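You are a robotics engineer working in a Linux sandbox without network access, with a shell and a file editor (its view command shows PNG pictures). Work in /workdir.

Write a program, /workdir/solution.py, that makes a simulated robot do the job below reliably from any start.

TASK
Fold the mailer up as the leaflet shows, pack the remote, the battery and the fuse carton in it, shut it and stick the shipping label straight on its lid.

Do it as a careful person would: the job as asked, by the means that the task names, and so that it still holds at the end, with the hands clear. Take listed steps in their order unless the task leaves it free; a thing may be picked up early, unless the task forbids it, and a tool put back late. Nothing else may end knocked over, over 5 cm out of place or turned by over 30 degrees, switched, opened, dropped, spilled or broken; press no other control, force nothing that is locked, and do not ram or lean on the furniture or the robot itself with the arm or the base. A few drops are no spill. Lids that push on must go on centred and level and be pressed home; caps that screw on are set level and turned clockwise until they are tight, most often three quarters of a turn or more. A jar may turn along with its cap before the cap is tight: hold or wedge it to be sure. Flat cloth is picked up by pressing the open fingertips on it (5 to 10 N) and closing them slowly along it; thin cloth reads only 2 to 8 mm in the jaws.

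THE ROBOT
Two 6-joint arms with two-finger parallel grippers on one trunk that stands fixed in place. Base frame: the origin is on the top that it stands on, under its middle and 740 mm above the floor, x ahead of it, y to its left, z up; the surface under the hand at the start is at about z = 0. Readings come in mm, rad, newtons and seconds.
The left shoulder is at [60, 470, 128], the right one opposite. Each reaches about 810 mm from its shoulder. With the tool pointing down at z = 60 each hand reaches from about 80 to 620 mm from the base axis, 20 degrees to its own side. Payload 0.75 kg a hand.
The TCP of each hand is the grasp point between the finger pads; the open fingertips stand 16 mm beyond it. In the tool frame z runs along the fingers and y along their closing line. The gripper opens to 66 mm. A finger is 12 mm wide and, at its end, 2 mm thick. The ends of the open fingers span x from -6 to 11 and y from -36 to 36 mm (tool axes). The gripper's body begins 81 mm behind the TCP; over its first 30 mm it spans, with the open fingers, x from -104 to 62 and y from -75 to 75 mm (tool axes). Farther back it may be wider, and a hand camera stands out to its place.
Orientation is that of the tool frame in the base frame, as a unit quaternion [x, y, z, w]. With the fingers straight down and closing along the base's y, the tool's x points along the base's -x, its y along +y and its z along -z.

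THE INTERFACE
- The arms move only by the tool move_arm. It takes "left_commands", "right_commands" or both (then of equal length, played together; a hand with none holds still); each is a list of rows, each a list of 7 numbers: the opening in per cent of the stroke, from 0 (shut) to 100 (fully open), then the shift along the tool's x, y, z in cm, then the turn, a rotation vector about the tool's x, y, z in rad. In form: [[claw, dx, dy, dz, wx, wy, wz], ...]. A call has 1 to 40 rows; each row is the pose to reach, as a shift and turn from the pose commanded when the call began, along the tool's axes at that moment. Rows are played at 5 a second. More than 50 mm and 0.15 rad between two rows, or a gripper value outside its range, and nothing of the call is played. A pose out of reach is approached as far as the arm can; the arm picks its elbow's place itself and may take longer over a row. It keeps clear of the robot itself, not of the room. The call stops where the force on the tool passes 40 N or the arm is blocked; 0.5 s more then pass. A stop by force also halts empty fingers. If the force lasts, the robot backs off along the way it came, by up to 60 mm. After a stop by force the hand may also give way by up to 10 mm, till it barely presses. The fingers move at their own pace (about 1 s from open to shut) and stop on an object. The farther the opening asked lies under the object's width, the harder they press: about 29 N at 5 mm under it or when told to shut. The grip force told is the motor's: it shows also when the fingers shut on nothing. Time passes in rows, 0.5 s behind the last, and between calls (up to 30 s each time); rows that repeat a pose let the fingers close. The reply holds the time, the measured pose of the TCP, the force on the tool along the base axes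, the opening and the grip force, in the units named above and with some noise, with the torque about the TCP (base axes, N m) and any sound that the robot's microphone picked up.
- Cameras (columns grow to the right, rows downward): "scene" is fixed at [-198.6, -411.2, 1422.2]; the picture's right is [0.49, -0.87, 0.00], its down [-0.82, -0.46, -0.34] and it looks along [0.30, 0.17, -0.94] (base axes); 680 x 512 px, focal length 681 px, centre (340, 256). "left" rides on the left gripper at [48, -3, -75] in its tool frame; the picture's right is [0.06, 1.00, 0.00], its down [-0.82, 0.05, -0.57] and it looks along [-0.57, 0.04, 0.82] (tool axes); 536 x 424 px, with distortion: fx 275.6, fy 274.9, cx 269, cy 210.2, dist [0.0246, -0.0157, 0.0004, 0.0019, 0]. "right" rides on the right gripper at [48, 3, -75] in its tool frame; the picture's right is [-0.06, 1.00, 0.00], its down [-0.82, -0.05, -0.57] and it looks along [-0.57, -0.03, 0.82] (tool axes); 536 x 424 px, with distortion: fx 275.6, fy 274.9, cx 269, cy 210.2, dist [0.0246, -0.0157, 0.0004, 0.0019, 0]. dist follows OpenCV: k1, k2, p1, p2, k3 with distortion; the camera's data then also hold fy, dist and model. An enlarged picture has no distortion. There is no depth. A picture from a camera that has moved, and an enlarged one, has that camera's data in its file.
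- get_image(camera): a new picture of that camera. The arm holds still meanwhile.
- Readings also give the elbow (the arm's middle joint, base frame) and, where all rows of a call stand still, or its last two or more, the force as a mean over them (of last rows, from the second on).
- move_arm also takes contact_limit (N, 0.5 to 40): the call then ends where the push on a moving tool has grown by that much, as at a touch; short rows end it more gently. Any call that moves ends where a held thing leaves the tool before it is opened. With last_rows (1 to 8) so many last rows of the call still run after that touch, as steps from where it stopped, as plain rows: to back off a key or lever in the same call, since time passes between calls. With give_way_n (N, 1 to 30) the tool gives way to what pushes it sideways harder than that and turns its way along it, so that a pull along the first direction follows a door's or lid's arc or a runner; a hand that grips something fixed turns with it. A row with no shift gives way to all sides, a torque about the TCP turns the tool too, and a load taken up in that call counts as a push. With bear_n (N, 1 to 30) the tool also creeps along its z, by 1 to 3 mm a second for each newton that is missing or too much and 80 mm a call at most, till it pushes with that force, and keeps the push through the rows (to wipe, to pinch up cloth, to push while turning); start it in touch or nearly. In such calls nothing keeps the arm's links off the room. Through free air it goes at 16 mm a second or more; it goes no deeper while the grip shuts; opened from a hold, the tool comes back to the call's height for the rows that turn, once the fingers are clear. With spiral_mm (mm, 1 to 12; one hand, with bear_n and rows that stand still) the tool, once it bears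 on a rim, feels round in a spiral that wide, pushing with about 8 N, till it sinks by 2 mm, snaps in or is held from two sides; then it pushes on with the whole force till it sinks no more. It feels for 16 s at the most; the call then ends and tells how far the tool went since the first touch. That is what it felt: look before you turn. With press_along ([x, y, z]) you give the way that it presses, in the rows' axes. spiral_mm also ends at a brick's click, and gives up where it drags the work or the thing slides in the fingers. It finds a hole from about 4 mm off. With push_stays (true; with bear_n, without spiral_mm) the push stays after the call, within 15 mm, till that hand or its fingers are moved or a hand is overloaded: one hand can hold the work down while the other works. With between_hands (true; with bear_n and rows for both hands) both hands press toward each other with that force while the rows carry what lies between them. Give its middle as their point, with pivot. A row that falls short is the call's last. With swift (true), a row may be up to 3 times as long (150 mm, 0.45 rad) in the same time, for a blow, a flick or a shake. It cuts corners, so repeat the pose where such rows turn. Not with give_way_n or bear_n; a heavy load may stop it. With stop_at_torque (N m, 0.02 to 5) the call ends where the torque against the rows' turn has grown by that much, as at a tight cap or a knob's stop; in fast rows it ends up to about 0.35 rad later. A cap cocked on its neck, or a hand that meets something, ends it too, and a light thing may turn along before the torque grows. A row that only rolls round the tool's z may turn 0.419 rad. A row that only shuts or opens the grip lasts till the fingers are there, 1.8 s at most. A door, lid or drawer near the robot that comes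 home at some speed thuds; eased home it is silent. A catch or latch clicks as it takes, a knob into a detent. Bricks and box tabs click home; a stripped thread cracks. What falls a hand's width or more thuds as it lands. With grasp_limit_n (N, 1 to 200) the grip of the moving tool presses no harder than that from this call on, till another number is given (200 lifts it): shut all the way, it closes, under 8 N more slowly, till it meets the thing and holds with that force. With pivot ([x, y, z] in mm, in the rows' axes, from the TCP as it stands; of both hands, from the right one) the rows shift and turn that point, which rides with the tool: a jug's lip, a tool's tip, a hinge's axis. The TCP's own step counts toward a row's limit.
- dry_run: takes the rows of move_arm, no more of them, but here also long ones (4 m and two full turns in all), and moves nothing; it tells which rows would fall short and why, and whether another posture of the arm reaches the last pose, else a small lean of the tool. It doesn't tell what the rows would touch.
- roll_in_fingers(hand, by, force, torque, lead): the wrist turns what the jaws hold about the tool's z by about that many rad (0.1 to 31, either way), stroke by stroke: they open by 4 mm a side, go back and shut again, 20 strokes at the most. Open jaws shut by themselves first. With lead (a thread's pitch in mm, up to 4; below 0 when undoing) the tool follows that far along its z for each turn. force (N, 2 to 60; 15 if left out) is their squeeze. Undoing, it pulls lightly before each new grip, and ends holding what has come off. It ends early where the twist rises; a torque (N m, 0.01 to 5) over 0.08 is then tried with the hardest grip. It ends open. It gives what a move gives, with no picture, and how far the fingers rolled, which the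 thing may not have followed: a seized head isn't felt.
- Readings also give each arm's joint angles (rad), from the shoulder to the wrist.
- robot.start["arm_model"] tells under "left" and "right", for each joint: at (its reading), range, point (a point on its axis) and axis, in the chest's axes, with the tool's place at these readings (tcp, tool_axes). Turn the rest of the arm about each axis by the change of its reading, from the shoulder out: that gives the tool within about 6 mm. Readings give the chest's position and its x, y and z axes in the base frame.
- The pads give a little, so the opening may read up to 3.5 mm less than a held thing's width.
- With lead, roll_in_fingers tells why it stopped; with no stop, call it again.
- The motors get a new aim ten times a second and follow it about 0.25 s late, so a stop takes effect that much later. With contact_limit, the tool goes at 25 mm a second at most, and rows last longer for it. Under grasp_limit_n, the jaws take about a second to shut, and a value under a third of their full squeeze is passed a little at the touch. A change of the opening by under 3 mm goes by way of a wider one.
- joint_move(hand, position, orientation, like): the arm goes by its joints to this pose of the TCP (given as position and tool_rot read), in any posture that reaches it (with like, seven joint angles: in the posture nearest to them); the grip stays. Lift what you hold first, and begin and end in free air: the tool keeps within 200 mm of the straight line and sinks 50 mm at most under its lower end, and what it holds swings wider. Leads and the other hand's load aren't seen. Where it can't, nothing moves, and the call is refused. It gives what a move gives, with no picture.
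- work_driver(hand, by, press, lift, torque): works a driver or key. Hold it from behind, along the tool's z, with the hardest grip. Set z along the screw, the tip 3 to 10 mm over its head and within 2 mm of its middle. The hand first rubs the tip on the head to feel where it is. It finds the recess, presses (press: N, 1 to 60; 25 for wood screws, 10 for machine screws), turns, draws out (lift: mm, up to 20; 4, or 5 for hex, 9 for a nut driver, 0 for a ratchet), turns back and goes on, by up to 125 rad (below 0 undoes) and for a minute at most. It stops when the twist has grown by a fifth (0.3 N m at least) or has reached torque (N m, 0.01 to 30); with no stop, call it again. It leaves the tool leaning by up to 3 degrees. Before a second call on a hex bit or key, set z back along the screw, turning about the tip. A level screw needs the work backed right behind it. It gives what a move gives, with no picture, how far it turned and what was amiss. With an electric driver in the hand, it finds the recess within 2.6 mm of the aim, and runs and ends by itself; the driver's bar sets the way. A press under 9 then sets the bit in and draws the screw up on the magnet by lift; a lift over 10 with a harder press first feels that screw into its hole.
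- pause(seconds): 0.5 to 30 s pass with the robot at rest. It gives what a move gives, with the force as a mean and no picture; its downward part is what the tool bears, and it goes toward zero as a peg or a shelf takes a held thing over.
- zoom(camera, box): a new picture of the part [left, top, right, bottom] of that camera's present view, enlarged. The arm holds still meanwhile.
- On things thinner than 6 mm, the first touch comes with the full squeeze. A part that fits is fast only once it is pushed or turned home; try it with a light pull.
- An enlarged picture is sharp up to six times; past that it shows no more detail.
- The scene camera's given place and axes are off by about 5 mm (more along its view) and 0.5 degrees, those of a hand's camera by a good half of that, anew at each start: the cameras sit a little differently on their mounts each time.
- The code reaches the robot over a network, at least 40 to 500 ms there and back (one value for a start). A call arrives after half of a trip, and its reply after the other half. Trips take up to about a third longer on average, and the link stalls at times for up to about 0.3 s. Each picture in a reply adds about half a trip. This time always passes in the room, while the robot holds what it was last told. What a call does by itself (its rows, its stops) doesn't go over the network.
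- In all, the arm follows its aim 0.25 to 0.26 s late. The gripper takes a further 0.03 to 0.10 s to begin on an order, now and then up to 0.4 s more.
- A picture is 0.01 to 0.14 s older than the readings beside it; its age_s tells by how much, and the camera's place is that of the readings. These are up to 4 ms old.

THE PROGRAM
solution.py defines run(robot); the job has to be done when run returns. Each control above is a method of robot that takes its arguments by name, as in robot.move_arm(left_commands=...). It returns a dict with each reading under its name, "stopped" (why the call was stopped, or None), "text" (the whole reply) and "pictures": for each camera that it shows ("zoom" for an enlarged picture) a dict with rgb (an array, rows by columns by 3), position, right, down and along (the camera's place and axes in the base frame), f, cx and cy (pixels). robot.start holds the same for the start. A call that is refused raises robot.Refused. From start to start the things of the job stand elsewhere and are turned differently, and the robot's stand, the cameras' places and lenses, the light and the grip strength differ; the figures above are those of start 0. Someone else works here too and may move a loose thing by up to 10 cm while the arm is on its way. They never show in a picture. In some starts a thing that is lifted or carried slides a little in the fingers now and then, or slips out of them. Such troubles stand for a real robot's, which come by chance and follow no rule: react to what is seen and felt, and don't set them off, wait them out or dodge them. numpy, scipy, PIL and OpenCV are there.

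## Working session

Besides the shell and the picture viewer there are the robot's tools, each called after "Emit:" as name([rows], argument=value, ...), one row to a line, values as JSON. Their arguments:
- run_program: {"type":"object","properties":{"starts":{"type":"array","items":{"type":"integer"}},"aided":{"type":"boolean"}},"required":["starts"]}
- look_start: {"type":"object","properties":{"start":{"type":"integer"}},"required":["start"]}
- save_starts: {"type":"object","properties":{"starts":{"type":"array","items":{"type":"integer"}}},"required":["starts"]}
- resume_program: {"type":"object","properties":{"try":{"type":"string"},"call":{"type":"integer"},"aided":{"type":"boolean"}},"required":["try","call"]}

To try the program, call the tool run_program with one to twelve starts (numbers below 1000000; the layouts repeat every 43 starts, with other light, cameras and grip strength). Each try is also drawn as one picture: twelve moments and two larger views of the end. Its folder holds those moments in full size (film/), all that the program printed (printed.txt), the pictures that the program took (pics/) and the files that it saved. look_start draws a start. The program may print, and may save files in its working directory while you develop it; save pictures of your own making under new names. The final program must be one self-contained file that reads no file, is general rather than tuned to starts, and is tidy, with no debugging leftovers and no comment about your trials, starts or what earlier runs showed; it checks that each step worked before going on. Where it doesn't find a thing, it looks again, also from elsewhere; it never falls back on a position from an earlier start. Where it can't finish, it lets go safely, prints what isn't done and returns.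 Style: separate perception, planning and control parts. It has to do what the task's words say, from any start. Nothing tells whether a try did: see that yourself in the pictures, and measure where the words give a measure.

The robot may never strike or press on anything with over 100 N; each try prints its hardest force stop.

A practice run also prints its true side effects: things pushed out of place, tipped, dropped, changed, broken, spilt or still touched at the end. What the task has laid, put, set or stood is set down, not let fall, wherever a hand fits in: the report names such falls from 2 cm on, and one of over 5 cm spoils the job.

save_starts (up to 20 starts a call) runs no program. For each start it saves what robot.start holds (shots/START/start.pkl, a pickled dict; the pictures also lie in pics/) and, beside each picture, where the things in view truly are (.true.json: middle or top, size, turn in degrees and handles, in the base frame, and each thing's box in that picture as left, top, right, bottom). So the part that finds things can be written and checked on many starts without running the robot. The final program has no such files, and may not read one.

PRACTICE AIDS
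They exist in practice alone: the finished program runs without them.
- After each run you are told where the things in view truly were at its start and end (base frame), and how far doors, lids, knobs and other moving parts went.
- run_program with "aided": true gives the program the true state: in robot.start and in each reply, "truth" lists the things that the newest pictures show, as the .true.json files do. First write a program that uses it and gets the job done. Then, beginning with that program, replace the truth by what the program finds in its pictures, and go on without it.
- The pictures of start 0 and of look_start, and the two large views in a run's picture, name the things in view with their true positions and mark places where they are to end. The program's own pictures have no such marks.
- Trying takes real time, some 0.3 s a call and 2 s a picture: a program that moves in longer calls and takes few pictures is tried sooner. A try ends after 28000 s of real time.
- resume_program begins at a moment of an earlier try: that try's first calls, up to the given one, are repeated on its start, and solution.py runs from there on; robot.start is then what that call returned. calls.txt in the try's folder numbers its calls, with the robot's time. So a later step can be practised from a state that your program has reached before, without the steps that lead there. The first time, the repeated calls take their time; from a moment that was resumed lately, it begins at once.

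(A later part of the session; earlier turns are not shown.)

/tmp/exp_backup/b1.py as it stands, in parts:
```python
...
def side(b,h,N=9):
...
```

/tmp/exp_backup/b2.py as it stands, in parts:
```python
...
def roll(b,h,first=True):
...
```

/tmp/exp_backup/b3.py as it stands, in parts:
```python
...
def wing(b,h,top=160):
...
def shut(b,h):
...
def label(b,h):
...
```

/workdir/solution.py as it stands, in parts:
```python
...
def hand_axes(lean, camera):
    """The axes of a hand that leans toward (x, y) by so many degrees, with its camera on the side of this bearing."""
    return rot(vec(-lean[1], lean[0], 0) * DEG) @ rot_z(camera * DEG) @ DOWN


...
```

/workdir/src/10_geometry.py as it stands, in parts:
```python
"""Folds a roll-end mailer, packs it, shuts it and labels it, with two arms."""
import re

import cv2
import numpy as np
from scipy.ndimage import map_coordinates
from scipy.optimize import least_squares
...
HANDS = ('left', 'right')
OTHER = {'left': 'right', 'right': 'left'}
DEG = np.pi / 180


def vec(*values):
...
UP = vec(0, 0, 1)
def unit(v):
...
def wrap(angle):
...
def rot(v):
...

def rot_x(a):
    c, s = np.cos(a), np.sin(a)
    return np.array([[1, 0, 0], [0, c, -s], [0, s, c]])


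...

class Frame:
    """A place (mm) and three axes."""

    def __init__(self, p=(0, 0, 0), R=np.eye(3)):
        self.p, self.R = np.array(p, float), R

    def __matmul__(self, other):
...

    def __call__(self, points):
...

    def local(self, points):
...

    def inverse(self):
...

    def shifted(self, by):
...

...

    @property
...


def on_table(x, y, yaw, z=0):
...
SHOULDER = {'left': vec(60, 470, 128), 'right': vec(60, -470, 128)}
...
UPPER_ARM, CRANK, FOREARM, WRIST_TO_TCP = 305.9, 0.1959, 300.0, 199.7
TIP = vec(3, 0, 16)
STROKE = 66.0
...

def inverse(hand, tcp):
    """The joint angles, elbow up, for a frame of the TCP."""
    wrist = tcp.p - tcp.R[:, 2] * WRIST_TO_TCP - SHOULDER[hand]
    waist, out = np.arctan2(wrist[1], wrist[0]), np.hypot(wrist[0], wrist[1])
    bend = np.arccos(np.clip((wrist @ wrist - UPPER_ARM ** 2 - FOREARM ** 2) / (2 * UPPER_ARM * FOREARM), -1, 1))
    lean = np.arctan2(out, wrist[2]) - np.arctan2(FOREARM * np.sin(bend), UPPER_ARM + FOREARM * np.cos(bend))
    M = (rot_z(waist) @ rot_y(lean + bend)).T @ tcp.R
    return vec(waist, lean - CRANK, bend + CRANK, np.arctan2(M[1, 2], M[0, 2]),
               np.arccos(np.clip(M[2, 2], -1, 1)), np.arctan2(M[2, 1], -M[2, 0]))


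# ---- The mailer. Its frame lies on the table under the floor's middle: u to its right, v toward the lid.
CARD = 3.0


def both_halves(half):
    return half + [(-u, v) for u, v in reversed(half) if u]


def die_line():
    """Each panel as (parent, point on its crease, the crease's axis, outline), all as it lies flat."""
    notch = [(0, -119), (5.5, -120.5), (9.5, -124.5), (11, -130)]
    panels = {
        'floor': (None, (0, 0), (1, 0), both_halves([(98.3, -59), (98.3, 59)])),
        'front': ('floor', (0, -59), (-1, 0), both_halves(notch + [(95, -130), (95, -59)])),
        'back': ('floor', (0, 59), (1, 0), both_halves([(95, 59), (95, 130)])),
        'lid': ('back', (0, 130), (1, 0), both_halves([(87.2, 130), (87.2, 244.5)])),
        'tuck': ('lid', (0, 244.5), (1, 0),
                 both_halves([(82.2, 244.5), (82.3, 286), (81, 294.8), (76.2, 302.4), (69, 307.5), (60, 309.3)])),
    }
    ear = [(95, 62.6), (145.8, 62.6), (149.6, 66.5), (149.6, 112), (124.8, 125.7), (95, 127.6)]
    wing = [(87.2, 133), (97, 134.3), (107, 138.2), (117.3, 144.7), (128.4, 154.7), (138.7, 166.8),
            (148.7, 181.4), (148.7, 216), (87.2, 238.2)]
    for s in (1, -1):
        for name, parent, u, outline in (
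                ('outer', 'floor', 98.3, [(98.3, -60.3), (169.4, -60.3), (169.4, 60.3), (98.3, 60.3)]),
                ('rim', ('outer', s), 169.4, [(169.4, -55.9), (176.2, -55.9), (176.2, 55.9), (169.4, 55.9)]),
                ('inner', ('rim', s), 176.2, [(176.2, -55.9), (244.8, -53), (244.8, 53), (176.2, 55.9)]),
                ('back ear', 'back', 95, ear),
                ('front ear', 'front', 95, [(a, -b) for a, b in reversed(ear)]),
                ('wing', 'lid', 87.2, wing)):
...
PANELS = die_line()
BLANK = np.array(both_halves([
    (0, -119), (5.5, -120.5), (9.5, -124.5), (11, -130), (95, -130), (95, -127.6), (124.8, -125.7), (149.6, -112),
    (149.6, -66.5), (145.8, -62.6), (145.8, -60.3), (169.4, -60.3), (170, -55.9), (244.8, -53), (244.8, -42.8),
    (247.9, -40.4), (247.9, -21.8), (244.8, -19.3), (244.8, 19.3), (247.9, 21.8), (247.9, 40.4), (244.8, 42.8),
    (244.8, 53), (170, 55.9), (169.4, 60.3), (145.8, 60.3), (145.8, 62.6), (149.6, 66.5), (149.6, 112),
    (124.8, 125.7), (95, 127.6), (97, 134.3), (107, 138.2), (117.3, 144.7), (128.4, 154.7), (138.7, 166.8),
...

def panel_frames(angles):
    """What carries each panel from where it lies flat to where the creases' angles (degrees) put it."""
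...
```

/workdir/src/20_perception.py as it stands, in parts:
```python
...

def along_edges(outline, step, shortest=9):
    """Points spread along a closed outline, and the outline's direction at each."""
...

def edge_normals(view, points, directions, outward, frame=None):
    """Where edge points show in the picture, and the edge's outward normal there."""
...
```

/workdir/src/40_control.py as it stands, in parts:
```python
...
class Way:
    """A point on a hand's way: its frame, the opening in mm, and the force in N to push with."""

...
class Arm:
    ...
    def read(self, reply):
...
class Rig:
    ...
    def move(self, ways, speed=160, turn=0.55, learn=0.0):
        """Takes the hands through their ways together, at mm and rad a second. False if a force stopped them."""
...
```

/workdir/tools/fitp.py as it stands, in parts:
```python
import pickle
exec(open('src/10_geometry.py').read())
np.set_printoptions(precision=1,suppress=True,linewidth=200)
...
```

View /tmp/m.png

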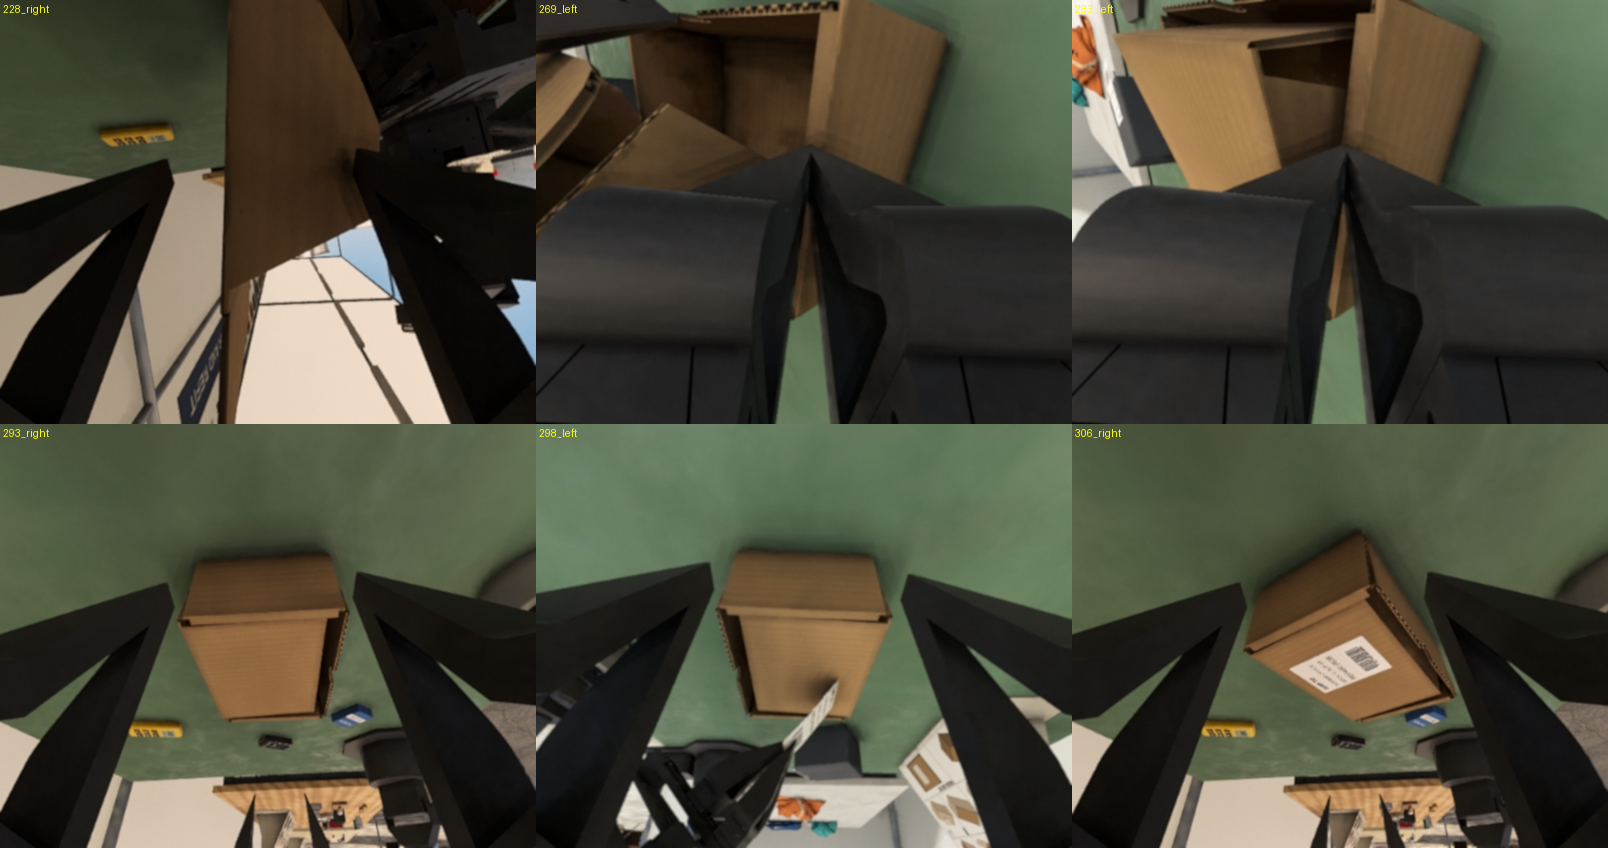

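```bash
cd /workdir && mkdir -p old && cp -r src old/src1 && python3 - <<'EOF'
import re
s=open('src/10_geometry.py').read()
a=s.index('def rot_x(a):'); b=s.index('class Frame:')
s=s[:a]+'''def rot_about(axis, angle):
    i, j = (axis + 1) % 3, (axis + 2) % 3
    R = np.zeros(np.shape(angle) + (3, 3))
    R[..., axis, axis] = 1
    R[..., i, i] = R[..., j, j] = np.cos(angle)
    R[..., j, i], R[..., i, j] = np.sin(angle), -np.sin(angle)
    return R


rot_x, rot_y, rot_z = (partial(rot_about, axis) for axis in range(3))


'''+s[b:]
s=s.replace('import re\n','import re\nfrom collections import Counter\nfrom functools import partial\nfrom itertools import product\n')
a=s.index('def inverse(hand, tcp):'); b=s.index('# ---- The mailer.')
s=s[:a]+'''def inverse(hand, tcp):
    """The joint angles, elbow up, for one or many frames of the TCP."""
    x, y, z = np.moveaxis(tcp.p - tcp.R[..., 2] * WRIST_TO_TCP - SHOULDER[hand], -1, 0)
    waist, out = np.arctan2(y, x), np.hypot(x, y)
    bend = np.arccos(np.clip((out ** 2 + z ** 2 - UPPER_ARM ** 2 - FOREARM ** 2) / (2 * UPPER_ARM * FOREARM), -1, 1))
    lean = np.arctan2(out, z) - np.arctan2(FOREARM * np.sin(bend), UPPER_ARM + FOREARM * np.cos(bend))
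    M = rot_y(-lean - bend) @ rot_z(-waist) @ tcp.R
    return np.stack([waist, lean - CRANK, bend + CRANK, np.arctan2(M[..., 1, 2], M[..., 0, 2]),
                     np.arccos(np.clip(M[..., 2, 2], -1, 1)), np.arctan2(M[..., 2, 1], -M[..., 2, 0])], -1)


def corners(xs, ys, zs):
    return np.array(list(product(xs, ys, zs)), float)


def wire(points, step=16):
    """Points along the edges of the convex body that these span."""
    hull = ConvexHull(points)
    edges = {tuple(sorted(pair)) for face in hull.simplices for pair in zip(face, np.roll(face, 1))}
    lines = [np.linspace(a, b, int(np.linalg.norm(b - a) / step) + 2) for a, b in hull.points[list(edges), :]]
    return np.unique(np.concatenate(lines).round(2), axis=0)


FINGER = np.concatenate([corners((-5, 5), (0, 1.5), [0]), corners((-25, 20), (6, 27), [-55]),
                         corners((-31, 25), (8, 27), [-69]), corners((-21, 15), (10, 27), [-90])])
GRIPPER = [corners((-21, 15), (-75, 75), (-114, -90)), corners((-33, 33), (-33, 33), (-235, -114)),
           corners((15, 59), (-23, 23), (-130, -85)),
           np.r_[corners([-107], (-24, 24), (-155, -115)), corners([-30], (-45, 45), (-150, -115))]]
FINGER_WIRE, GRIPPER_WIRE = wire(FINGER, 25), np.concatenate([wire(part, 40) for part in GRIPPER])


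def both_fingers(points, opening):
    return [(points + (0, opening / 2, 0)) * (1, s, 1) for s in (1, -1)]


# ---- The loose things. An item's frame lies on the table, with x along its short side.
ITEMS = {'remote': vec(48, 100, 16), 'battery': vec(40, 66, 16), 'fuse carton': vec(42, 60, 16)}
LABEL, FEEDER = vec(58, 80, 0), vec(120, 118, 75)
FEEDER_LIP = -16.5  # along the label's y; beyond it the label hangs free


def rectangle(size, z=0):
    return np.array([(x * size[0] / 2, y * size[1] / 2, z) for x, y in ((-1, -1), (1, -1), (1, 1), (-1, 1))])


def feeder_outline(label):
    return label(rectangle(FEEDER) + (0, FEEDER_LIP + FEEDER[1] / 2, 0))


def along_edges(outline, step, shortest=9):
    """Points spread along a closed outline, and the outline's direction at each."""
    points, directions = [], []
    for a, b in zip(outline, np.roll(outline, -1, 0)):
        length = np.linalg.norm(b - a)
        if length >= shortest:
            count = max(1, int(length / step))
            points += [a + (b - a) * (i + 0.5) / count for i in range(count)]
            directions += [(b - a) / length] * count
    return np.array(points), np.array(directions)


'''+s[b:]
s=s.replace("OTHER = {'left': 'right', 'right': 'left'}\n","OTHER = {'left': 'right', 'right': 'left'}\nSIDE = {'left': -1, 'right': 1}\n")
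a=s.index('def panel_frames(angles):')
s=s[:a]+'''PANEL_RIMS = {name: along_edges(np.array([(u, v, CARD / 2) for u, v in panel[3]]), 10, 4)[0]
              for name, panel in PANELS.items()}


def crease(name, angle):
    _, point, axis, _ = PANELS[name]
    R, p = rot(vec(*axis, 0) * angle * DEG), vec(*point, CARD / 2)
    return Frame(p - R @ p, R)


def panel_frame(name, angles):
    """What carries a panel from where it lies flat to where the creases' angles (degrees) put it."""
    return panel_frame(PANELS[name][0], angles) @ crease(name, angles.get(name, 0)) if name else Frame()


class Mailer:
    """Where the mailer stands, how far its creases are folded, and the steps that a picture can't vouch for."""

    def __init__(self, frame, angles=(), done=()):
        self.frame, self.angles, self.done = frame, {**dict.fromkeys(PANELS, 0.0), **dict(angles)}, set(done)

    def changed(self, frame=None, angles=(), done=()):
        return Mailer(frame or self.frame, {**self.angles, **dict(angles)}, self.done | set(done))

    def points(self):
        """Points on the rims of all panels, in the mailer's own frame."""
        return np.concatenate([panel_frame(name, self.angles)(rim) for name, rim in PANEL_RIMS.items()])


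def as_seen_by(hand, angles):
    """The angles, named so that side 1 is this hand's side."""
    return {(name if isinstance(name, str) else (name[0], name[1] * SIDE[hand])): angle for name, angle in angles.items()}


'''
open('src/10_geometry.py','w').write(s)
s=open('src/20_perception.py').read()
a=s.index('def along_edges'); b=s.index('def edge_normals')
s=s[:a]+s[b:]
open('src/20_perception.py','w').write(s)
EOF
cat > src/30_planning.py <<'EOF'
# ======================================================================
# Planning: ways for the hands, and the room that they need
# ======================================================================
JOINT_LOW, JOINT_HIGH = vec(-3.0, -1.7, -3.0, -2.95, 0.2, -2.95), vec(3.0, 1.3, 2.95, 2.95, 2.15, 2.95)
REACH = 600
AMPLE = 14  # mm to spare beyond which more is no better
FAST = 235
DOWN = np.diag([1., -1, -1])
MIRROR = vec(-1, 1, 1)


class Way:
    """A point on a hand's way: its frame, the opening in mm, and the force in N to push with."""

    def __init__(self, frame, opening, push=(0, 0, 0)):
        self.frame, self.opening, self.push = frame, opening, vec(*push)

    def but(self, up=0, opening=None, push=(0, 0, 0)):
        return Way(self.frame.shifted(UP * up), self.opening if opening is None else opening, push)

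    def placed(self, frame):
        return Way(frame @ self.frame, self.opening, frame.R @ self.push)

    def on_side_of(self, hand):
        if hand == 'right':
            return self
        return Way(Frame(self.frame.p * MIRROR, MIRROR[:, None] * self.frame.R * (1, -1, 1)), self.opening, self.push * MIRROR)

    def points(self):
        return self.frame(np.concatenate([GRIPPER_WIRE, *both_fingers(FINGER_WIRE, self.opening)]))


def hand_axes(lean, camera):
    """The axes of a hand that leans toward (x, y) by so many degrees, with its camera on the side of this bearing."""
    return rot(vec(-lean[1], lean[0], 0) * DEG) @ rot_z(camera * DEG) @ DOWN


def way(point, lean=(0, 0), camera=0, opening=0, finger=(0, 0), push=(0, 0, 0)):
    """The way that puts the middle of the fingertips at a point, or else the tip that lies toward `finger`."""
    R = hand_axes(lean, camera)
    return Way(Frame(vec(*point) - R[:, 1] * np.sign(R[:2, 1] @ finger) * opening / 2, R), opening, push)


HOME = way((230, 15, 250), (10, 0), 0, STROKE)


class Plan:
    """A step's moves in the mailer's frame. The worker's and the helper's ways each have +u on their own side."""

    def __init__(self, hand):
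        self.hand, self.moves, self.result, self.done = hand, [], {}, set()
        self.worker = self.helper = HOME

    def go(self, worker=(), helper=(), brace=0, **how):
        """Adds a move. With `brace`, the helper leans against that share of the worker's push."""
        if brace:
            helper = [self.helper.but(push=self.helper.push * UP + brace * w.push * (1, -1, 0)) for w in worker]
        self.worker, self.helper = [self.worker, *worker][-1], [self.helper, *helper][-1]
        ways = {hand: [w.on_side_of(hand) for w in ways]
                for hand, ways in ((self.hand, worker), (OTHER[self.hand], helper)) if ways}
        self.moves.append((ways, how))

    def hold(self, spot, force):
        """The helper, from above this spot, pins it down."""
        self.go(helper=[spot.but(12)], learn=0.4)
        self.go(helper=[spot.but(push=-UP * force * share) for share in (0, 0.5, 1)], speed=50)

    def leave(self, worker=(), helper=()):
        self.go([*worker, HOME], [*helper, HOME], speed=FAST)

    def expect(self, angles):
        self.result.update(as_seen_by(self.hand, angles))

    def ways(self):
        return {hand: [w for ways, _ in self.moves for w in ways.get(hand, ())] for hand in HANDS}


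def pose_of(frame):
    return vec(*frame.p[:2], frame.yaw)


def carried(points, poses):
    """The points as each pose (x, y, yaw) on the table carries them."""
    flat = (points[:, 0] + 1j * points[:, 1]) * np.exp(1j * poses[:, 2:]) + poses[:, :1] + 1j * poses[:, 1:2]
    return np.stack(np.broadcast_arrays(flat.real, flat.imag, points[:, 2]), -1)


def undersides(points, cell=12):
    """Of the points over each small square of the table, the lowest."""
    points = points[points[:, 2].argsort()]
    return points[np.unique((points[:, :2] // cell) @ (1, 1000), return_index=True)[1]]


def swept(ways):
    return undersides(np.concatenate([w.points() for some in ways.values() for w in some]))


def reach_slack(ways, poses=np.zeros((1, 3))):
    """For each pose of the ways' frame, about how many mm the arms have to spare in reach and joint range."""
    slack = np.full(len(poses), np.inf)
    for hand, some in ways.items():
        frames = [w.frame @ Frame(-TIP) for w in some]
        tcp = Frame(carried(np.array([f.p for f in frames]), poses), rot_z(poses[:, 2:]) @ np.array([f.R for f in frames]))
        q, wrist = inverse(hand, tcp), tcp.p - tcp.R[..., 2] * WRIST_TO_TCP - SHOULDER[hand]
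        slack = np.min([slack, REACH - np.linalg.norm(wrist, axis=-1).max(1),
                        150 * np.minimum(q - JOINT_LOW, JOINT_HIGH - q).min((1, 2))], 0)
    return slack


class Room:
    """What stands on the table: for each thing its height and every place's distance from it."""
    MARGIN = 12

    def __init__(self, things=()):
        self.things = dict(things)

    def adding(self, name, covered, height):
        outside, inside = (cv2.distanceTransform(mask.astype('u1'), cv2.DIST_L2, 5) for mask in (~covered, covered))
        return Room({**self.things, name: (height, (np.minimum(outside, 1000) - inside) * MAP_STEP)})

    def without(self, *names):
        return Room({name: thing for name, thing in self.things.items() if name not in names})

    def only(self, *names):
        return Room({name: self.things[name] for name in names if name in self.things})

    def gaps(self, points):
        cells = np.moveaxis(map_cells(points), -1, 0)[::-1]
        gaps = np.full(points.shape[:-1], 500.0)
        for height, distance in self.things.values():
            near = points[..., 2] < height + 60
            found = map_coordinates(distance, cells[:, near], order=1, mode='nearest')
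            gaps[near] = np.minimum(gaps[near], np.maximum(found, points[near][:, 2] - height))
        return gaps

    def slack(self, ways, poses=np.zeros((1, 3)), also=np.zeros((0, 3))):
        """For each pose of the ways' frame, the mm to spare for the arms, and for further points that go along."""
        gaps = self.gaps(carried(undersides(np.r_[swept(ways), also]), poses)).min(1)
        return np.minimum(gaps - self.MARGIN, reach_slack(ways, poses))


def furnish(clear, mailer, items, label):
    """The room, from where the table was seen clear: what is neither that nor known counts as tall."""
    bases, feeder = [SHOULDER[hand] for hand in HANDS], feeder_outline(label)
    outlines = {name: frame(rectangle(ITEMS[name])) for name, frame in items.items()}
    known = clear | map_area(mailer.frame(np.c_[BLANK, np.zeros(len(BLANK))]), 25) | map_area(feeder, 40) | map_discs(bases, 175)
    for outline in outlines.values():
        known |= map_area(outline, 30)
    tall = cv2.morphologyEx((~known).astype('u1'), cv2.MORPH_OPEN, np.ones((7, 7))) > 0
    room = Room().adding('tall', tall | map_discs([np.zeros(3)], 50) | map_discs(bases, 85), 1000)
    room = room.adding('bases', map_discs(bases, 125), 25).adding('feeder', map_area(feeder), FEEDER[2])
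    for name, outline in outlines.items():
        room = room.adding(name, map_area(outline), ITEMS[name][2])
    return room


# ---- Where the mailer should stand, and how it gets there
BEST_STATION = vec(300, 0, -90 * DEG)
STATIONS = BEST_STATION + corners(np.arange(-60, 61, 15), np.arange(-165, 166, 15), np.arange(-21, 22, 7) * DEG)


def best_station(room, mailer):
    """The pose with room for the next step and, as far as can be, for those after it."""
    score, weight = -np.linalg.norm((STATIONS - BEST_STATION) * (1, 1, 300), axis=1) / 40, 5
    for later in range(7):
        plans = next_plans(mailer)
        if not plans:
            break
        slack = np.max([room.slack(plan.ways(), STATIONS, mailer.points()) for plan in plans], 0)
        score += weight * np.clip(slack, -12 if later else -np.inf, AMPLE)
        mailer, weight = mailer.changed(None, plans[0].result, plans[0].done), 0.8 ** later
    return STATIONS[score.argmax()]


def slide_path(room, mailer, goal):
    """Poses that take the mailer to the goal, well clear of what is fixed and if possible of the items."""
    start, middle = pose_of(mailer.frame), vec(0, 50, 0)
    points = undersides(mailer.points(), 20) - middle
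    fixed, loose = room.without(*ITEMS), room.only(*ITEMS)
    turn, tries = wrap(goal[2] - start[2]), []
    for by in [turn] + [turn - np.sign(turn) * 2 * np.pi] * int(abs(turn) > 2):
        ends = np.array([start, (*goal[:2], start[2] + by)])
        ends[:, :2] = carried(middle[None], ends)[:, 0, :2]
        share = np.linspace(0, 1, 12 + int(abs(by) * 9))
        waves = np.sin(np.pi * share[:, None] * np.arange(1, 6))

        def path(x):
            return np.linspace(*ends, len(share)) + waves @ x.reshape(-1, 3) / (1, 1, 250)

        def misfit(x):
            moved = carried(points, path(x))
            return np.r_[np.maximum(30 - fixed.gaps(moved).min(1), 0), 0.1 * np.maximum(30 - loose.gaps(moved).min(1), 0),
                         0.2 * (np.diff(path(x), axis=0) * (1, 1, 250)).ravel()]

        fit = least_squares(misfit, np.zeros(15), x_scale=30, max_nfev=20)
        tries.append((fit.cost, path(fit.x)))
    poses = min(tries, key=lambda t: t[0])[1]
    return np.c_[carried(-middle[None], poses)[:, 0, :2], poses[:, 2]]


# Inner corners of the flat mailer: where a fingertip is set down, and where it then lodges.
NOOKS = {'notch': ((136, 141, 0), (108, 133, 0)), 'behind': ((178, 86, 0), (153.5, 64.5, 0)),
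         'before': ((178, -86, 0), (153.5, -64.5, 0)), 'tuck': ((110, 262, 0), (90, 246, 0))}
NOOK_PAIRS = [('notch', 'notch'), ('behind', 'before'), ('notch', 'before'), ('tuck', 'before'), ('tuck', 'notch')]


def cage(room, path):
    """The moves that take the flat mailer as far along the path as two fingertips in facing nooks can, and how far that is."""
    options = []
    for pair, s, hands in product(NOOK_PAIRS, (1, -1), (HANDS, HANDS[::-1])):
        tracks = {hand: carried(np.array(NOOKS[nook]) * (side, 1, 1), path) for hand, nook, side in zip(hands, pair, (s, -s))}

        def tip(hand, i, lodged, push=(0, 0, 0)):
            return way(tracks[hand][i, lodged], (-4, -17 * SIDE[hand]), 180, push=push)

        slack = [min(room.slack({hand: [tip(hand, i, 0), tip(hand, i, 1)] for hand in HANDS})[0],
                     tracks['left'][i, 1, 1] - tracks['right'][i, 1, 1] + 40) for i in range(len(path))]
        end = np.argmax(np.r_[slack, -1] < 0) - 1
        if end < 1:
            continue

        def pressing(hand, i):
            ahead = unit(np.gradient(tracks[hand][:, 1], axis=0)[i]) * (0 < i < end)
            return tip(hand, i, 1, 4 * unit(tracks[OTHER[hand]][i, 1] - tracks[hand][i, 1]) + 2 * ahead - 6 * UP)

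        moves = [({hand: [tip(hand, 0, 0).but(up) for up in (130, 16)] for hand in HANDS}, dict(speed=FAST, learn=0.4)),
                 ({hand: [tip(hand, 0, 0, -6 * UP)] * 2 + [pressing(hand, 0)] for hand in HANDS}, dict(speed=45)),
                 ({hand: [pressing(hand, i) for i in range(1, end + 1)] for hand in HANDS}, dict(speed=90)),
                 ({hand: [tip(hand, end, 0).but(up) for up in (4, 130)] for hand in HANDS}, {})]
        options.append((end, min(slack[:end + 1]), moves))
    return max(options, key=lambda option: option[:2], default=(0, 0, []))[::2]


def tow(room, mailer, path):
    """The moves that take the mailer along the path by its standing front wall."""
    options = []
    for hand in HANDS:
        def grip(i, angle, up, opening):
            return wall_grip(angle, 40).but(up, opening).on_side_of(hand).placed(on_table(*path[i]))

        front = mailer.angles['front']
        moves = [([grip(0, front, 60, 40), grip(0, front, 0, 40)], dict(speed=FAST, learn=0.3)),
                 ([grip(0, 88, 0, 20)], {}), ([grip(0, 88, 0, 0)], {}),
                 ([grip(i, 88, 1, 0) for i in range(len(path))], dict(speed=80, turn=0.25)),
                 ([grip(-1, 88, 0, 30)], {}), ([grip(-1, 88, 60, 30)], {})]
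        options.append((room.slack({hand: [w for ways, _ in moves for w in ways]})[0], [({hand: ways}, how) for ways, how in moves]))
    return len(path) - 1, max(options, key=lambda option: option[0])[1]


EOF
cat > src/33_steps.py <<'EOF'
# ---- The folds. Card springs back by nearly half, so each crease is taken far past its final angle and held there.
OUTER, RIM, INNER, WING = ('outer', 1), ('rim', 1), ('inner', 1), ('wing', 1)
BACKWARD = (0, -1)
VARIANT = 0


def touch(panel, point, angles, force=(0, 0, 0), **hand):
    """The way to a point of a panel, with a push; both are given as for the panel lying flat."""
    frame = panel_frame(panel, angles)
    return way(frame(point), push=frame.R @ force, **hand)


def wall_grip(angle, u):
    return touch('front', (u, -109, CARD / 2), {'front': angle}, lean=(8, 0))


def raise_front(plan, angles):
    """Pins the floor, pries the front wall's edge off the table by friction, then gets under it and folds it over."""
    pin, edge = way((-50, 25, 2.5), (20, 28), -90), vec(50, -129.5, 0)
    pry = dict(lean=(0, -10), opening=STROKE, finger=BACKWARD)

    def under(angle, force=0, opening=STROKE):
        return touch('front', (50, -115, 0), {'front': angle}, UP * force, lean=(0, -22), opening=opening, finger=BACKWARD)

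    plan.go([way((50, -138, 100), **pry)], [way((110, 20, 110), (20, 22), -90), pin.but(45)], speed=FAST)
    plan.hold(pin, 27)
    if angles['front'] < 14:
        plan.go([way(edge + (0, -6, z), **pry) for z in (20, 10)], learn=0.4)
        plan.go([way(edge + (0, v, 0), push=(0, force, -5), **pry) for v, force in ((-6, 0), (0, 0), (1, 18))], brace=0.4, speed=30)
        plan.go([touch('front', edge + (0, 1, 0.2), {'front': a}, (0, 18, 4.5 * min(1, a / 12)), **pry)
                 for a in (1.4, 5, *np.linspace(10, 55, 6))], brace=0.4, speed=50)
        plan.go([touch('front', edge - (0, 14, 0), {'front': 55}, **pry)], brace=0.4, speed=80)
    plan.go([way((50, -138, z), (0, -22), 0, STROKE, BACKWARD) for z in (55, 6)])
    plan.go([under(6)] + [under(a, min(5.5, a / 10), np.interp(a, (60, 100), (66, 36))) for a in np.linspace(25, 148, 8)],
            brace=0.5, speed=80, wait=2)
    plan.go([under(a, 0, 40) for a in (128, 110, 93, 75)], brace=0.5)
    plan.expect({'front': 84})
    plan.leave([plan.worker.but(50)], [pin, pin.but(95), way((130, 20, 150), (20, 22), -90)])


def raise_back(plan, angles):
    """Breaks the back crease by lifting the floor at the front wall, then folds wall and lid over by a wing."""
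    pin, side_pin = way((60, 100, 2.5), (30, 5), -90), way((222, 10, 2.5), (22, 0), 0, STROKE)
    hook = dict(lean=(22, 18), camera=-20, opening=STROKE, finger=(0.34, 0.94))

    def grip(lift, opening, out=48):
        hinge = Frame((0, 59, CARD / 2), rot_x(-lift * DEG))
        point = hinge(panel_frame('front', angles)((45, -59 - out, CARD / 2)) - hinge.p)
        return way(point, (8, angles['front'] - 90 + lift), 0, opening, push=UP * min(lift / 6, 2.3))

    def under(angle, force=0):
        return touch(WING, (100, 215, 0), {'back': angle}, UP * force, **hook)

    if angles['back'] < 12:
        plan.go([grip(0, 40, 110), grip(0, 40)], [pin.but(110), pin.but(25)], speed=FAST)
        plan.hold(pin, 20)
        plan.go([grip(0, 0)])
        plan.go([grip(a, 0) for a in (10, 20, 32, 45)], speed=80, wait=1.5)
        plan.go([grip(30, 0), grip(20, 0).but()])
        plan.go(helper=[pin, pin.but(4), pin.but(40), side_pin.but(70)])
        plan.go([grip(10, 0).but(), grip(0, 0)], speed=60)
        plan.hold(side_pin, 25)
        plan.go([grip(0, 40)])
        plan.go([grip(0, 40, 100)])
    else:
        plan.go(helper=[side_pin.but(100)], speed=FAST)
        plan.hold(side_pin, 25)
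        plan.go([way((200, 200, 130), **hook)])
    start = max(angles['back'] - 12, 8)
    plan.go([way((125, 215, 115), **hook), way((110, 246, 95), **hook), way((110, 246, 15), **hook)])
    plan.go([under(start)] + [under(a, min(2, a / 25)) for a in np.linspace(start + 17, 151, 10)], brace=0.5, speed=120, wait=2)
    plan.go([under(a) for a in (135, 115, 95, 75)], brace=0.5)
    plan.expect({'back': 82})
    plan.leave([way((195, 105, 190), **hook)], [side_pin, side_pin.but(30)])


def fold_ears(plan, angles):
    """Pins the floor and pushes this side's ears in with shut fingers."""
    pin, aside = way((8, -6, 2.5), (8, -5), 90), way((190, -20, 130), (22, -5), 90)
    between = way((225, -10, 130), (28, 4), -90)
    plan.go([between, way((175, 0, 105), (46, 4), -100)], [aside, way((20, -8, 100), (8, -5), 90)], speed=FAST)
    plan.hold(pin, 25)
    for wall, end, camera in (('back', 1, -120), ('front', -1, -90)):
        ear = wall + ' ear', 1

        def behind(angle, out=None, height=24, force=0):
            point = (95 + (out or np.interp(angle, (0, 60), (50, 42))), end * (59 + height), -4)
            return touch(ear, point, {ear: angle, wall: angles[wall] - (angle > 0) * np.clip(angles[wall] - 72, 0, 10)},
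                         UP * force, lean=(46, 4), camera=camera)

        if angles[ear] < EAR_IN:
            start = min(angles[ear], 40) - 24
            plan.go([behind(start + 34, 70, 88), behind(start, 70, 88), behind(start, 56, 70), behind(start, 54)], learn=0.3)
            plan.go([behind(a, force=2.3 * (a > 10)) for a in np.linspace(start + 24, 150, 9)], brace=0.5, speed=70, wait=2)
            plan.go([behind(a) for a in (130, 108, 86, 65)] + [behind(50, 65, 40), behind(40, 75, 88)], brace=0.5, speed=100)
            plan.expect({ear: 85, wall: min(angles[wall], 71)})
    plan.leave([between], [pin, pin.but(95), aside])


def break_side(plan, angles, under):
    """The helper lifts the mailer by its front wall, so that the worker gets under the side and bends it up."""
    def grip(up, opening, force=0):
        return wall_grip(90, 26).but(up, opening, -UP * force)

    plan.go([way((256, -25, z), (20, 0), 90, STROKE, (1, 0)) for z in (100, 8)],
            [wall_grip(angles['front'], 26).but(up, 40) for up in (60, 0)], speed=FAST)
    for helper, speed in ((grip(0, 25), 160), (grip(0, 0), 160), (grip(30, 0), 60)):
        plan.go(helper=[helper], speed=speed)
    plan.go([under(4, 0, 238, v=-25)], speed=60)
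    plan.go([under(a, 5, u, force, -25) for a, u, force in ((15, 234, 1), (30, 230, 1.5), (45, 228, 1.5), (60, 228, 1.5))],
            [grip(15, 0), grip(0, 0, 6), grip(0, 0, 7)], speed=70, wait=0.5)
    plan.go([under(40, 0, 228), under(20, 0, 236)], [grip(0, 0)])
    plan.go(helper=[grip(0, 30)])
    plan.go(helper=[grip(55, 30)])


def square_walls(plan, angles):
    """The helper brings front and back wall upright, so that their ears fit under the rim. Gives its way out."""
    def nudge(angle, out=58):
        return touch('front', (65, -59 - out, 0), {'front': angle}, lean=(15, 0), camera=10, opening=50, finger=BACKWARD)

    def prop(angle, out=156, u=106):
        return touch(WING, (u, 59 + out, 0), {'back': angle}, lean=(22, 10), camera=-20, opening=STROKE, finger=(0.34, 0.94))

    def ear_grip(wall, ear, opening):
        return touch(('back ear', 1), (133, 97, CARD / 2), {'back': wall, ('back ear', 1): ear},
                     lean=(6, -20), camera=90, opening=opening)

    plan.go(helper=[nudge(75, 100), nudge(66), nudge(92)], speed=100)
    if VARIANT % 2:
        plan.go(helper=[nudge(78), nudge(80, 100), prop(100, 215, 175), prop(58, 215, 165), prop(56, 175, 135), prop(58)])
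        plan.go(helper=[prop(75), prop(88)], speed=60)
        return [prop(78), prop(76, 175, 135), prop(76, 215, 165), prop(76, 215, 245)]
    found = ear_grip(angles['back'], angles['back ear', -1], 40)
    plan.go(helper=[nudge(78), nudge(80, 105), way((130, -25, 125), (8, -20), 90, 40), found.but(50), found])
    plan.go(helper=[found.but(opening=0)])
    plan.go(helper=[ear_grip(wall, 88, 0).but(push=-UP * force) for wall, force in ((80, 2), (91, 4))], speed=40)
    return [plan.helper.but(up, 30) for up in (0, 0, 0, 70)] + [way((190, -20, 150), (12, -10), 80, 30)]


def roll_side(plan, angles):
    """Raises this side, rolls its inner wall over the ears, and rocks the tabs into their slots."""
    pin = way((50, -5, 2.5), (8, -5), 90)

    def under(outer, curl, u, force=0, v=0):
        return touch(INNER, (u, v, 0), {OUTER: outer, RIM: curl / 2, INNER: curl / 2}, UP * force,
                     lean=(22, -8 * min(1, outer / 45)), camera=90, opening=STROKE, finger=(1, 0))

    def tip(finger, u, z, lean, opening, inward=0, down=4):
        return way((u, -2, z), (lean, -9), 88, opening, (finger, 0), (-inward, 0, -down))

    over = [tip(1, 98, 121, 22, 40, 2, 0), tip(1, 78, 116, 22, 34, 3, 1), tip(1, 61, 106, 22, 34, 3, 3),
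            tip(1, 53, 90, 22, 30, 2), tip(1, 52, 80, 22, 30, 1)]
    outer, curl = angles[OUTER], angles[RIM] + angles[INNER]
    if outer < 14:
        break_side(plan, angles, under)
        curl = 5
    else:
        entry = under(outer - 9, curl - 9, 262)
        plan.go([entry.but(max(150 - entry.frame.p[2], 0)), entry, under(outer - 7, curl - 7, 230)],
                [way((190, -20, 130), (22, -5), 90)])
    plan.go(helper=[pin.but(98)], turn=0.7)
    plan.hold(pin, 25)
    plan.go([under(a, curl, u, 1.4) for a, u in ((30, 230), (45, 226), (60, 222), (75, 220)) if a > outer]
            + over[min(int(max(curl, 0) / 20), 4):], brace=0.5, speed=90)
    # The inner finger takes over from the outer one, which then straddles the outer wall.
    plan.go([tip(1, 52, 80, 22, 20, 1), tip(1, 52, 80, 20, 8, 1), tip(-1, 46, 84, 10, 8, 1)]
            + [tip(-1, 50, 94, 6, opening, 1, 3) for opening in (8, 18, 28, 38, 48, 58, 66)], brace=0.5, speed=80)
    plan.go([tip(-1, 52, 80, 20, 66), tip(-1, 54, 78, 19, 56)], brace=0.5, speed=60)
    plan.go(helper=[pin, pin.but(6), way((75, -8, 85), (12, -5), 90), way((130, -20, 110), (15, -5), 90)])
    way_out = square_walls(plan, angles) if angles['inner', -1] < 80 else []
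    plan.go([tip(-1, *spot) for spot in ((50, 70, 18, 52), (52, 62, 13, 48), (54, 54, 8, 45), (58, 48, 4, 41), (63, 42, 2, 36))], speed=50)
    plan.go([tip(-1, *spot) for spot in ((69, 38, 2, 30), (76, 36, 2, 23), (82, 35, 3, 17), (88, 35, 4, 12))], speed=50)
    plan.go([tip(0, 95, 35, 4, 0)])
    plan.go([tip(0, 95, 35, 4, 0, down=force) for force in (14, 24)])
    plan.go([tip(0, 95, 35, -12, 0, down=24)], turn=0.3)
    plan.go([tip(0, 95, 35, -8, 16, down=0)])
    plan.go([tip(0, 95, 35, 4, opening, down=0) for opening in (20, 45)])
    plan.expect({OUTER: 90, RIM: 82, INNER: 98, ('front ear', 1): 90, ('back ear', 1): 90, 'front': 85, 'back': 86})
    plan.leave([plan.worker.but(80), way((200, -20, 150), (15, -5), 80, STROKE)], way_out)


def seat_rims(plan, angles):
    """Both hands press the rims down, which drives the tabs home."""
    spot = way((93, -18, 74), (4, -6))
    plan.go([spot.but(40), spot.but(14)], [spot.but(40), spot.but(14)], learn=0.4)
    for ways, how in (([spot.but(1), spot.but(push=-UP * 15)], dict(speed=40)), ([spot.but(push=-UP * 27)], dict(wait=0.5))):
        plan.go(ways, ways, **how)
    plan.leave([spot.but(1), spot.but(30)], [spot.but(1), spot.but(30)])
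    plan.expect({(name, s): 90 for name in ('rim', 'inner') for s in (1, -1)})
    plan.done.add('seated')


def fold_wing(plan, angles):
    """Pins the floor, pushes this side's wing in with one finger and pinches it against the lid."""
    pin, aside = way((5, -13, 2.5), (2, -8), 90), way((190, -65, 130), (15, -8), 90)
    before = way((15, -65, 100), (2, -8), 90)

    def behind(angle, opening=STROKE, out=48, force=0):
        return touch(WING, (87.2 + out, 194, 0), {**angles, WING: angle}, UP * force, lean=(55, 8), opening=opening, finger=BACKWARD)

    start, between = angles[WING], way((220, 10, 150), (25, 8), 0, STROKE)
    plan.go([between, behind(start + 30, out=110)], [aside, before, pin.but(92)], speed=FAST)
    plan.hold(pin, 25)
    plan.go([behind(start - 25, out=90), behind(start - 25, out=54)], learn=0.3)
    plan.go([behind(a, force=3 * (a > start + 10)) for a in np.linspace(start, 115, 7)], brace=0.5, speed=70)
    plan.go([behind(a, 48 * np.sin(a * DEG) + 5 + (160 - a) * 0.3) for a in np.linspace(125, 160, 5)], speed=50, wait=1.5)
    plan.go([behind(140, 50), behind(120), behind(100), behind(80), behind(60, out=70), behind(40, out=110)], brace=0.5, speed=110)
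    plan.expect({WING: 91})
    plan.leave([between], [pin, pin.but(92), before, aside])


RIM_PIN = way((95.5, -10, 75), (47, 9), -90)
RIM_APPROACH = [way((200, -20, 140), (25, 8), -90), way((125, -10, 97), (47, 9), -90)]


def on_tuck(rise, tuck, out, lean, force=0, back=90, u=-45):
    """The way to the tuck flap's outer face, for the lid standing `rise` degrees above level."""
    return touch('tuck', (u, 244.5 + out, -1), {'back': back, 'lid': 180 - back - rise, 'tuck': tuck}, UP * force, lean=lean)


def crease_lid(plan, angles):
    """Holds the box by a rim, lays the lid down, bends the tuck flap over the front wall and then on by its edge."""
    def on_edge(rise, tuck, lean, ahead=0):
        edge = panel_frame('tuck', {'back': 90, 'lid': 90 - rise, 'tuck': tuck})((-45, 309.3, 0))
        return way(edge - (0, 22 * np.tan((27 + lean) * DEG) + 1.5 + ahead, 22), (32, lean), push=vec(0, 3.5, -1) * (not ahead))

    start, bent = 180 - angles['back'] - angles['lid'], angles['tuck']
    plan.go([way((220, 80, 220), (25, 10))] + [on_tuck(start + 10, bent, 50, (38, 12), 0, angles['back'], u) for u in (160, 15)],
            RIM_APPROACH, speed=FAST, learn=0.4)
    plan.hold(RIM_PIN, 26)
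    plan.go([on_tuck(rise, bent, np.interp(rise, (0, 90), (42, 50)), (32 + rise / 15, rise / 4 - 10), 2, u=rise * 0.66 - 45)
             for rise in (90, 80, 70, 60, 48, 36, 24, 12, 2) if rise < start + 5], brace=1, speed=80)
    plan.go([on_tuck(rise, max(tuck, bent), 48, (32, -12), 6) for rise, tuck in ((2, 20), (3, 40), (5, 60))], brace=1, speed=50, wait=1.5)
    plan.go([on_tuck(rise, tuck, 48, (32, -5)) for rise, tuck in ((4, 35), (15, 25), (30, 22), (42, 20))], brace=1, speed=120)
    plan.go([on_edge(50, 20, 0, 25), on_edge(34, 28, 8, 20)], brace=1, speed=120)
    plan.go([on_edge(*stage) for stage in ((34, 34, 8), (38, 55, 5), (44, 75, 0), (50, 95, -5), (56, 114, -8))], brace=1, speed=45, wait=1.5)
    plan.go([on_edge(52, 90, -8, 1), on_edge(47, 66, -8, 1), on_edge(47, 60, -10, 20)], brace=1, speed=100)
    plan.expect({'lid': 45, 'tuck': 61})
    plan.leave([way((130, -115, 160), (25, -8))], [RIM_PIN, RIM_PIN.but(15), *RIM_APPROACH[::-1]])


def tuck_in(plan, angles):
    """Holds the box by a rim, folds the tuck flap under and lowers the lid till the flap is behind the front wall."""
    start, bent = 180 - angles['back'] - angles['lid'], angles['tuck']
    plan.go([on_tuck(start, bent - 25, 50, (32, -10), 0, angles['back'], u) for u in (120, -45)], RIM_APPROACH, speed=FAST, learn=0.3)
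    plan.hold(RIM_PIN, 26)
    plan.go([on_tuck(rise, tuck, 46, (32, np.interp(tuck - rise, (30, 85), (-10, -22))), (tuck - bent) / 12, 88)
             for rise, tuck in ((start, bent), (start - 4, 85), (42, 100), (42, 113), (32, 112), (24, 109))], brace=1, speed=45)
    plan.go([on_tuck(23, 85, 42, (32, -22), 0, 88), way((-20, -95, 110), (20, -15))], brace=1)
    plan.expect({'lid': 68, 'tuck': 85})
    plan.leave([way((120, -95, 170), (15, -10))], [RIM_PIN, RIM_PIN.but(15), *RIM_APPROACH[::-1]])


def press_lid(plan, angles):
    """Pushes the lid home."""
    def on_lid(rise, force=0):
        return touch('lid', (0, 229.5, -1), {'back': 88, 'lid': 92 - rise}, UP * force, lean=(15, 0))

    start = 180 - angles['back'] - angles['lid']
    plan.go([on_lid(start + 12).but(20), on_lid(start + 8)], RIM_APPROACH, speed=FAST)
    plan.hold(RIM_PIN, 20)
    plan.go([on_lid(rise) for rise in np.linspace(start, 3, 3)], speed=60)
    plan.go([on_lid(-1, 10)], wait=2)
    plan.expect({'lid': 181 - angles['back'], 'tuck': 86})
    plan.leave([on_lid(0), on_lid(0).but(50)], [RIM_PIN, RIM_PIN.but(15), *RIM_APPROACH[::-1]])


# The least angles at which a fold counts as made.
WALL_UP, WALL_STILL_UP, EAR_IN, WING_IN, TUCK_BENT = 72, 56, 70, 82, 48


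def tuck_is_in(angles):
    """Whether the tuck flap's edge is behind the front wall and below its top."""
    edge = panel_frame('front', angles).local(panel_frame('tuck', angles)((0, 309.3, CARD / 2)))
    return edge[1] > -130 and edge[2] > 0


def next_step(mailer):
    """The leaflet's first step that is still to do and the hands that may do it; None once the mailer is shut."""
    angles = mailer.angles
    open_sides = [hand for hand in HANDS if ('latched', hand) not in mailer.done]
    for wall, step in (('front', raise_front), ('back', raise_back)):
        ears_out = max(angles[wall + ' ear', s] for s in (1, -1)) < 30
        if len(open_sides) == 2 and ears_out and angles[wall] < (WALL_STILL_UP if wall in mailer.done else WALL_UP):
            return step, HANDS
    for hand in open_sides:
        if min(angles[ear, SIDE[hand]] for ear in ('front ear', 'back ear')) < EAR_IN and angles['outer', SIDE[hand]] < 14:
            return fold_ears, [hand]
    if open_sides:
        return roll_side, open_sides
    if 'seated' not in mailer.done:
        return seat_rims, HANDS[:1]
    for hand in HANDS:
        if angles['wing', SIDE[hand]] < WING_IN and angles['lid'] < 30:
            return fold_wing, [hand]
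    if not tuck_is_in(angles):
        return (tuck_in if angles['tuck'] > TUCK_BENT else crease_lid), HANDS
    return (press_lid, HANDS) if angles['back'] + angles['lid'] < 177 else (None, ())


def next_plans(mailer):
    step, hands = next_step(mailer)
    plans = [Plan(hand) for hand in hands]
    for plan in plans:
        step(plan, as_seen_by(plan.hand, mailer.angles))
    return plans


EOF
ls runs | grep 026; for r in runs/026*; do echo $r; grep -v '^ *$' $r/printed.txt | sed 's/array//g'| cut -c1-150 | head -12; done
```

```text
026_start108
026_start22
026_start65
runs/026_start108
   >> 3 ["right hand out of reach, approached as far as the arm can: row 1 (row 1: the arm would meet the robot's body; short by 16.0 mm and 0.017 rad
front [(([0., 0., 0.]), -71.0, 0, [75.0, 76.0]), (([ -0.2,  42.4, -37. ]), -71.0, 0, [0.0, 75.0])] [ 33.6 -62.4  74.9] 40.3 [-2.7  1.4  3.3]
   >> 5 ["right hand out of reach, approached as far as the arm can: row 1 (row 1: the arm would meet the robot's body; short by 34.0 mm and 0.07 rad)
   >> 7 ["right hand out of reach, approached as far as the arm can: row 1 (row 1: the arm would meet the robot's body; short by 25.0 mm and 0.087 rad
shut [(([0., 0., 0.]), -71.0, 0, [75.0, 76.0]), (([ -0.2,  42.4, -37. ]), -71.0, 0, [0.0, 75.0])] [ 33.9 -62.6  74.2] 0.2 [2.3 1.5 1.7]
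peel [(([0., 0., 0.]), -71.0, 0, [75.0, 76.0]), (([ -0.2,  42.4, -37. ]), -71.0, 0, [0.0, 75.0])] [ 39.3 -52.1  95.5] 0.2 [-2.9  3.9 -2.3]
off [(([0., 0., 0.]), -71.0, 0, [75.0, 76.0]), (([ -0.2,  42.4, -37. ]), -71.0, 0, [0.0, 75.0])] [ 53.1 -26.5 150.4] 0.2 [-4.4  2.6 -2.5]
shown [(([141.4, 340.3,  75. ]), -71.0, 0, [75.0, 76.0])] [198.5 -23.2 175. ] 0.2 [-2.6  7.7 -0.3]
50 [(([141.4, 340.3,  75. ]), -71.0, 0, [75.0, 76.0])] [184.1 -19.6 116.4] 0.2 [-0.1 -0.6  1.7]
30 [(([141.4, 340.3,  75. ]), -71.0, 0, [75.0, 76.0])] [187.4  -5.9  91.5] 0.2 [-0.5  1.4  3.2]
8 [(([141.4, 340.3,  75. ]), -71.0, 0, [75.0, 76.0])] [191.    1.3  69.2] 0.2 [-0.5  1.1  2.9]
open [(([141.4, 340.3,  75. ]), -71.0, 0, [75.0, 76.0])] [186.5  -9.8  81.6] 24.0 [-0.3 -1.6 -2.3]
runs/026_start22
front [(([0., 0., 0.]), -71.0, 0, [75.0, 76.0]), (([ -0.2,  42.4, -37. ]), -71.0, 0, [0.0, 75.0])] [ -0.4 -25.7  -2.5] 59.9 [-1.7  0.3  4. ]
bent [(([ 0.4,  4.1, 11. ]), -71.0, 0, [75.0, 96.0]), (([ -0.2,  42.4, -37. ]), -71.0, 0, [0.0, 75.0])] [-1.2 -6.5 12. ] 29.6 [ 1.6  0.2 -4.9]
shut [(([ 0.4,  4.1, 12. ]), -71.0, 0, [75.0, 99.0]), (([ -0.2,  42.4, -37. ]), -71.0, 0, [0.0, 75.0])] [  0.2 -18.8   5.4] 0.2 [7.  3.1 1.2]
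peel [(([ 1.4, 10.1, 21. ]), -71.0, 31, [75.0, 118.0]), (([ -0.2,  42.4, -37. ]), -71.0, 0, [0.0, 75.0])] [  1.  -10.   23.6] 0.2 [-5.2 -1.6 -2.6]
off [(([ 0.9, 24. , 50. ]), -71.0, 63, [89.0, 160.0]), (([ -0.2,  42.4, -37. ]), -71.0, 0, [0.0, 75.0])] [ 0.4 15.6 66.4] 0.2 [-3.1 -2.4 -3. ]
shown [(([ 50.9,   0.4, 112. ]), -79.0, 63, [76.0, 147.0])] [ 59.1   0.  128.6] 0.2 [-1.  -7.7 -1.9]
50 [(([45.8,  0.3, 34. ]), -79.0, 50, [3.0, 64.0])] [57.2  0.2 48.2] 0.2 [0.8 3.1 2.2]
30 [(([45. ,  1.5, 23. ]), -79.0, 28, [3.0, 44.0])] [64.   1.1 28. ] 0.2 [0.1 2.7 3. ]
8 [(([46.9,  1.1, 13. ]), -79.0, 0, [3.0, 23.0])] [68.3  0.8  7.6] 0.2 [-0.7  1.6  6. ]
open [(([48.9,  0.7, 11. ]), -79.0, 0, [3.0, 20.0])] [61.6  1.  13.3] 24.0 [-1.4 -2.1 -3.3]
away [(([55.2,  1.6,  3. ]), -79.0, 0, [3.0, 4.0])] [90.5  0.6 14.5] 24.0 [ 0.6  7.1 -3.8]
real 133 s
runs/026_start65
front [(([0., 0., 0.]), -71.0, 0, [75.0, 76.0]), (([ -0.2,  42.4, -37. ]), -71.0, 0, [0.0, 75.0])] [ 45.1 -41.2   0.1] 40.3 [ 1.1 -2.3  3. ]
shut [(([0., 0., 3.]), -71.0, 0, [75.0, 82.0]), (([ -0.2,  42.4, -37. ]), -71.0, 0, [0.0, 75.0])] [ 14.9 -29.4   1.7] 0.0 [ 2.6 -5.5  1. ]
peel [(([ 0.6, -1.3, 10. ]), -70.0, 14, [75.0, 95.0]), (([ -0.2,  42.4, -37. ]), -71.0, 0, [0.0, 75.0])] [ 14.6 -30.3  15.1] 0.0 [ 0.6 -0.3 -4.7]
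off [(([ 3.9, 14.5, 50. ]), -69.0, 21, [111.0, 139.0]), (([ -0.2,  42.4, -37. ]), -71.0, 0, [0.0, 75.0])] [ 16.4 -14.3  59.3] 0.0 [-0.8 -0.4 -4.2]
shown [(([ 36.2,  19.5, 124. ]), -144.0, 21, [109.0, 139.0])] [ 60.7  -2.2 134.4] 0.0 [-0.6  6.8 -1.9]
open [(([57.3,  7.3, 82. ]), -86.0, 77, [34.0, 129.0])] [ 60.6  -2.2 135.2] 40.0 [ 0.3 -1.4 -0.1]
real 131 s
```

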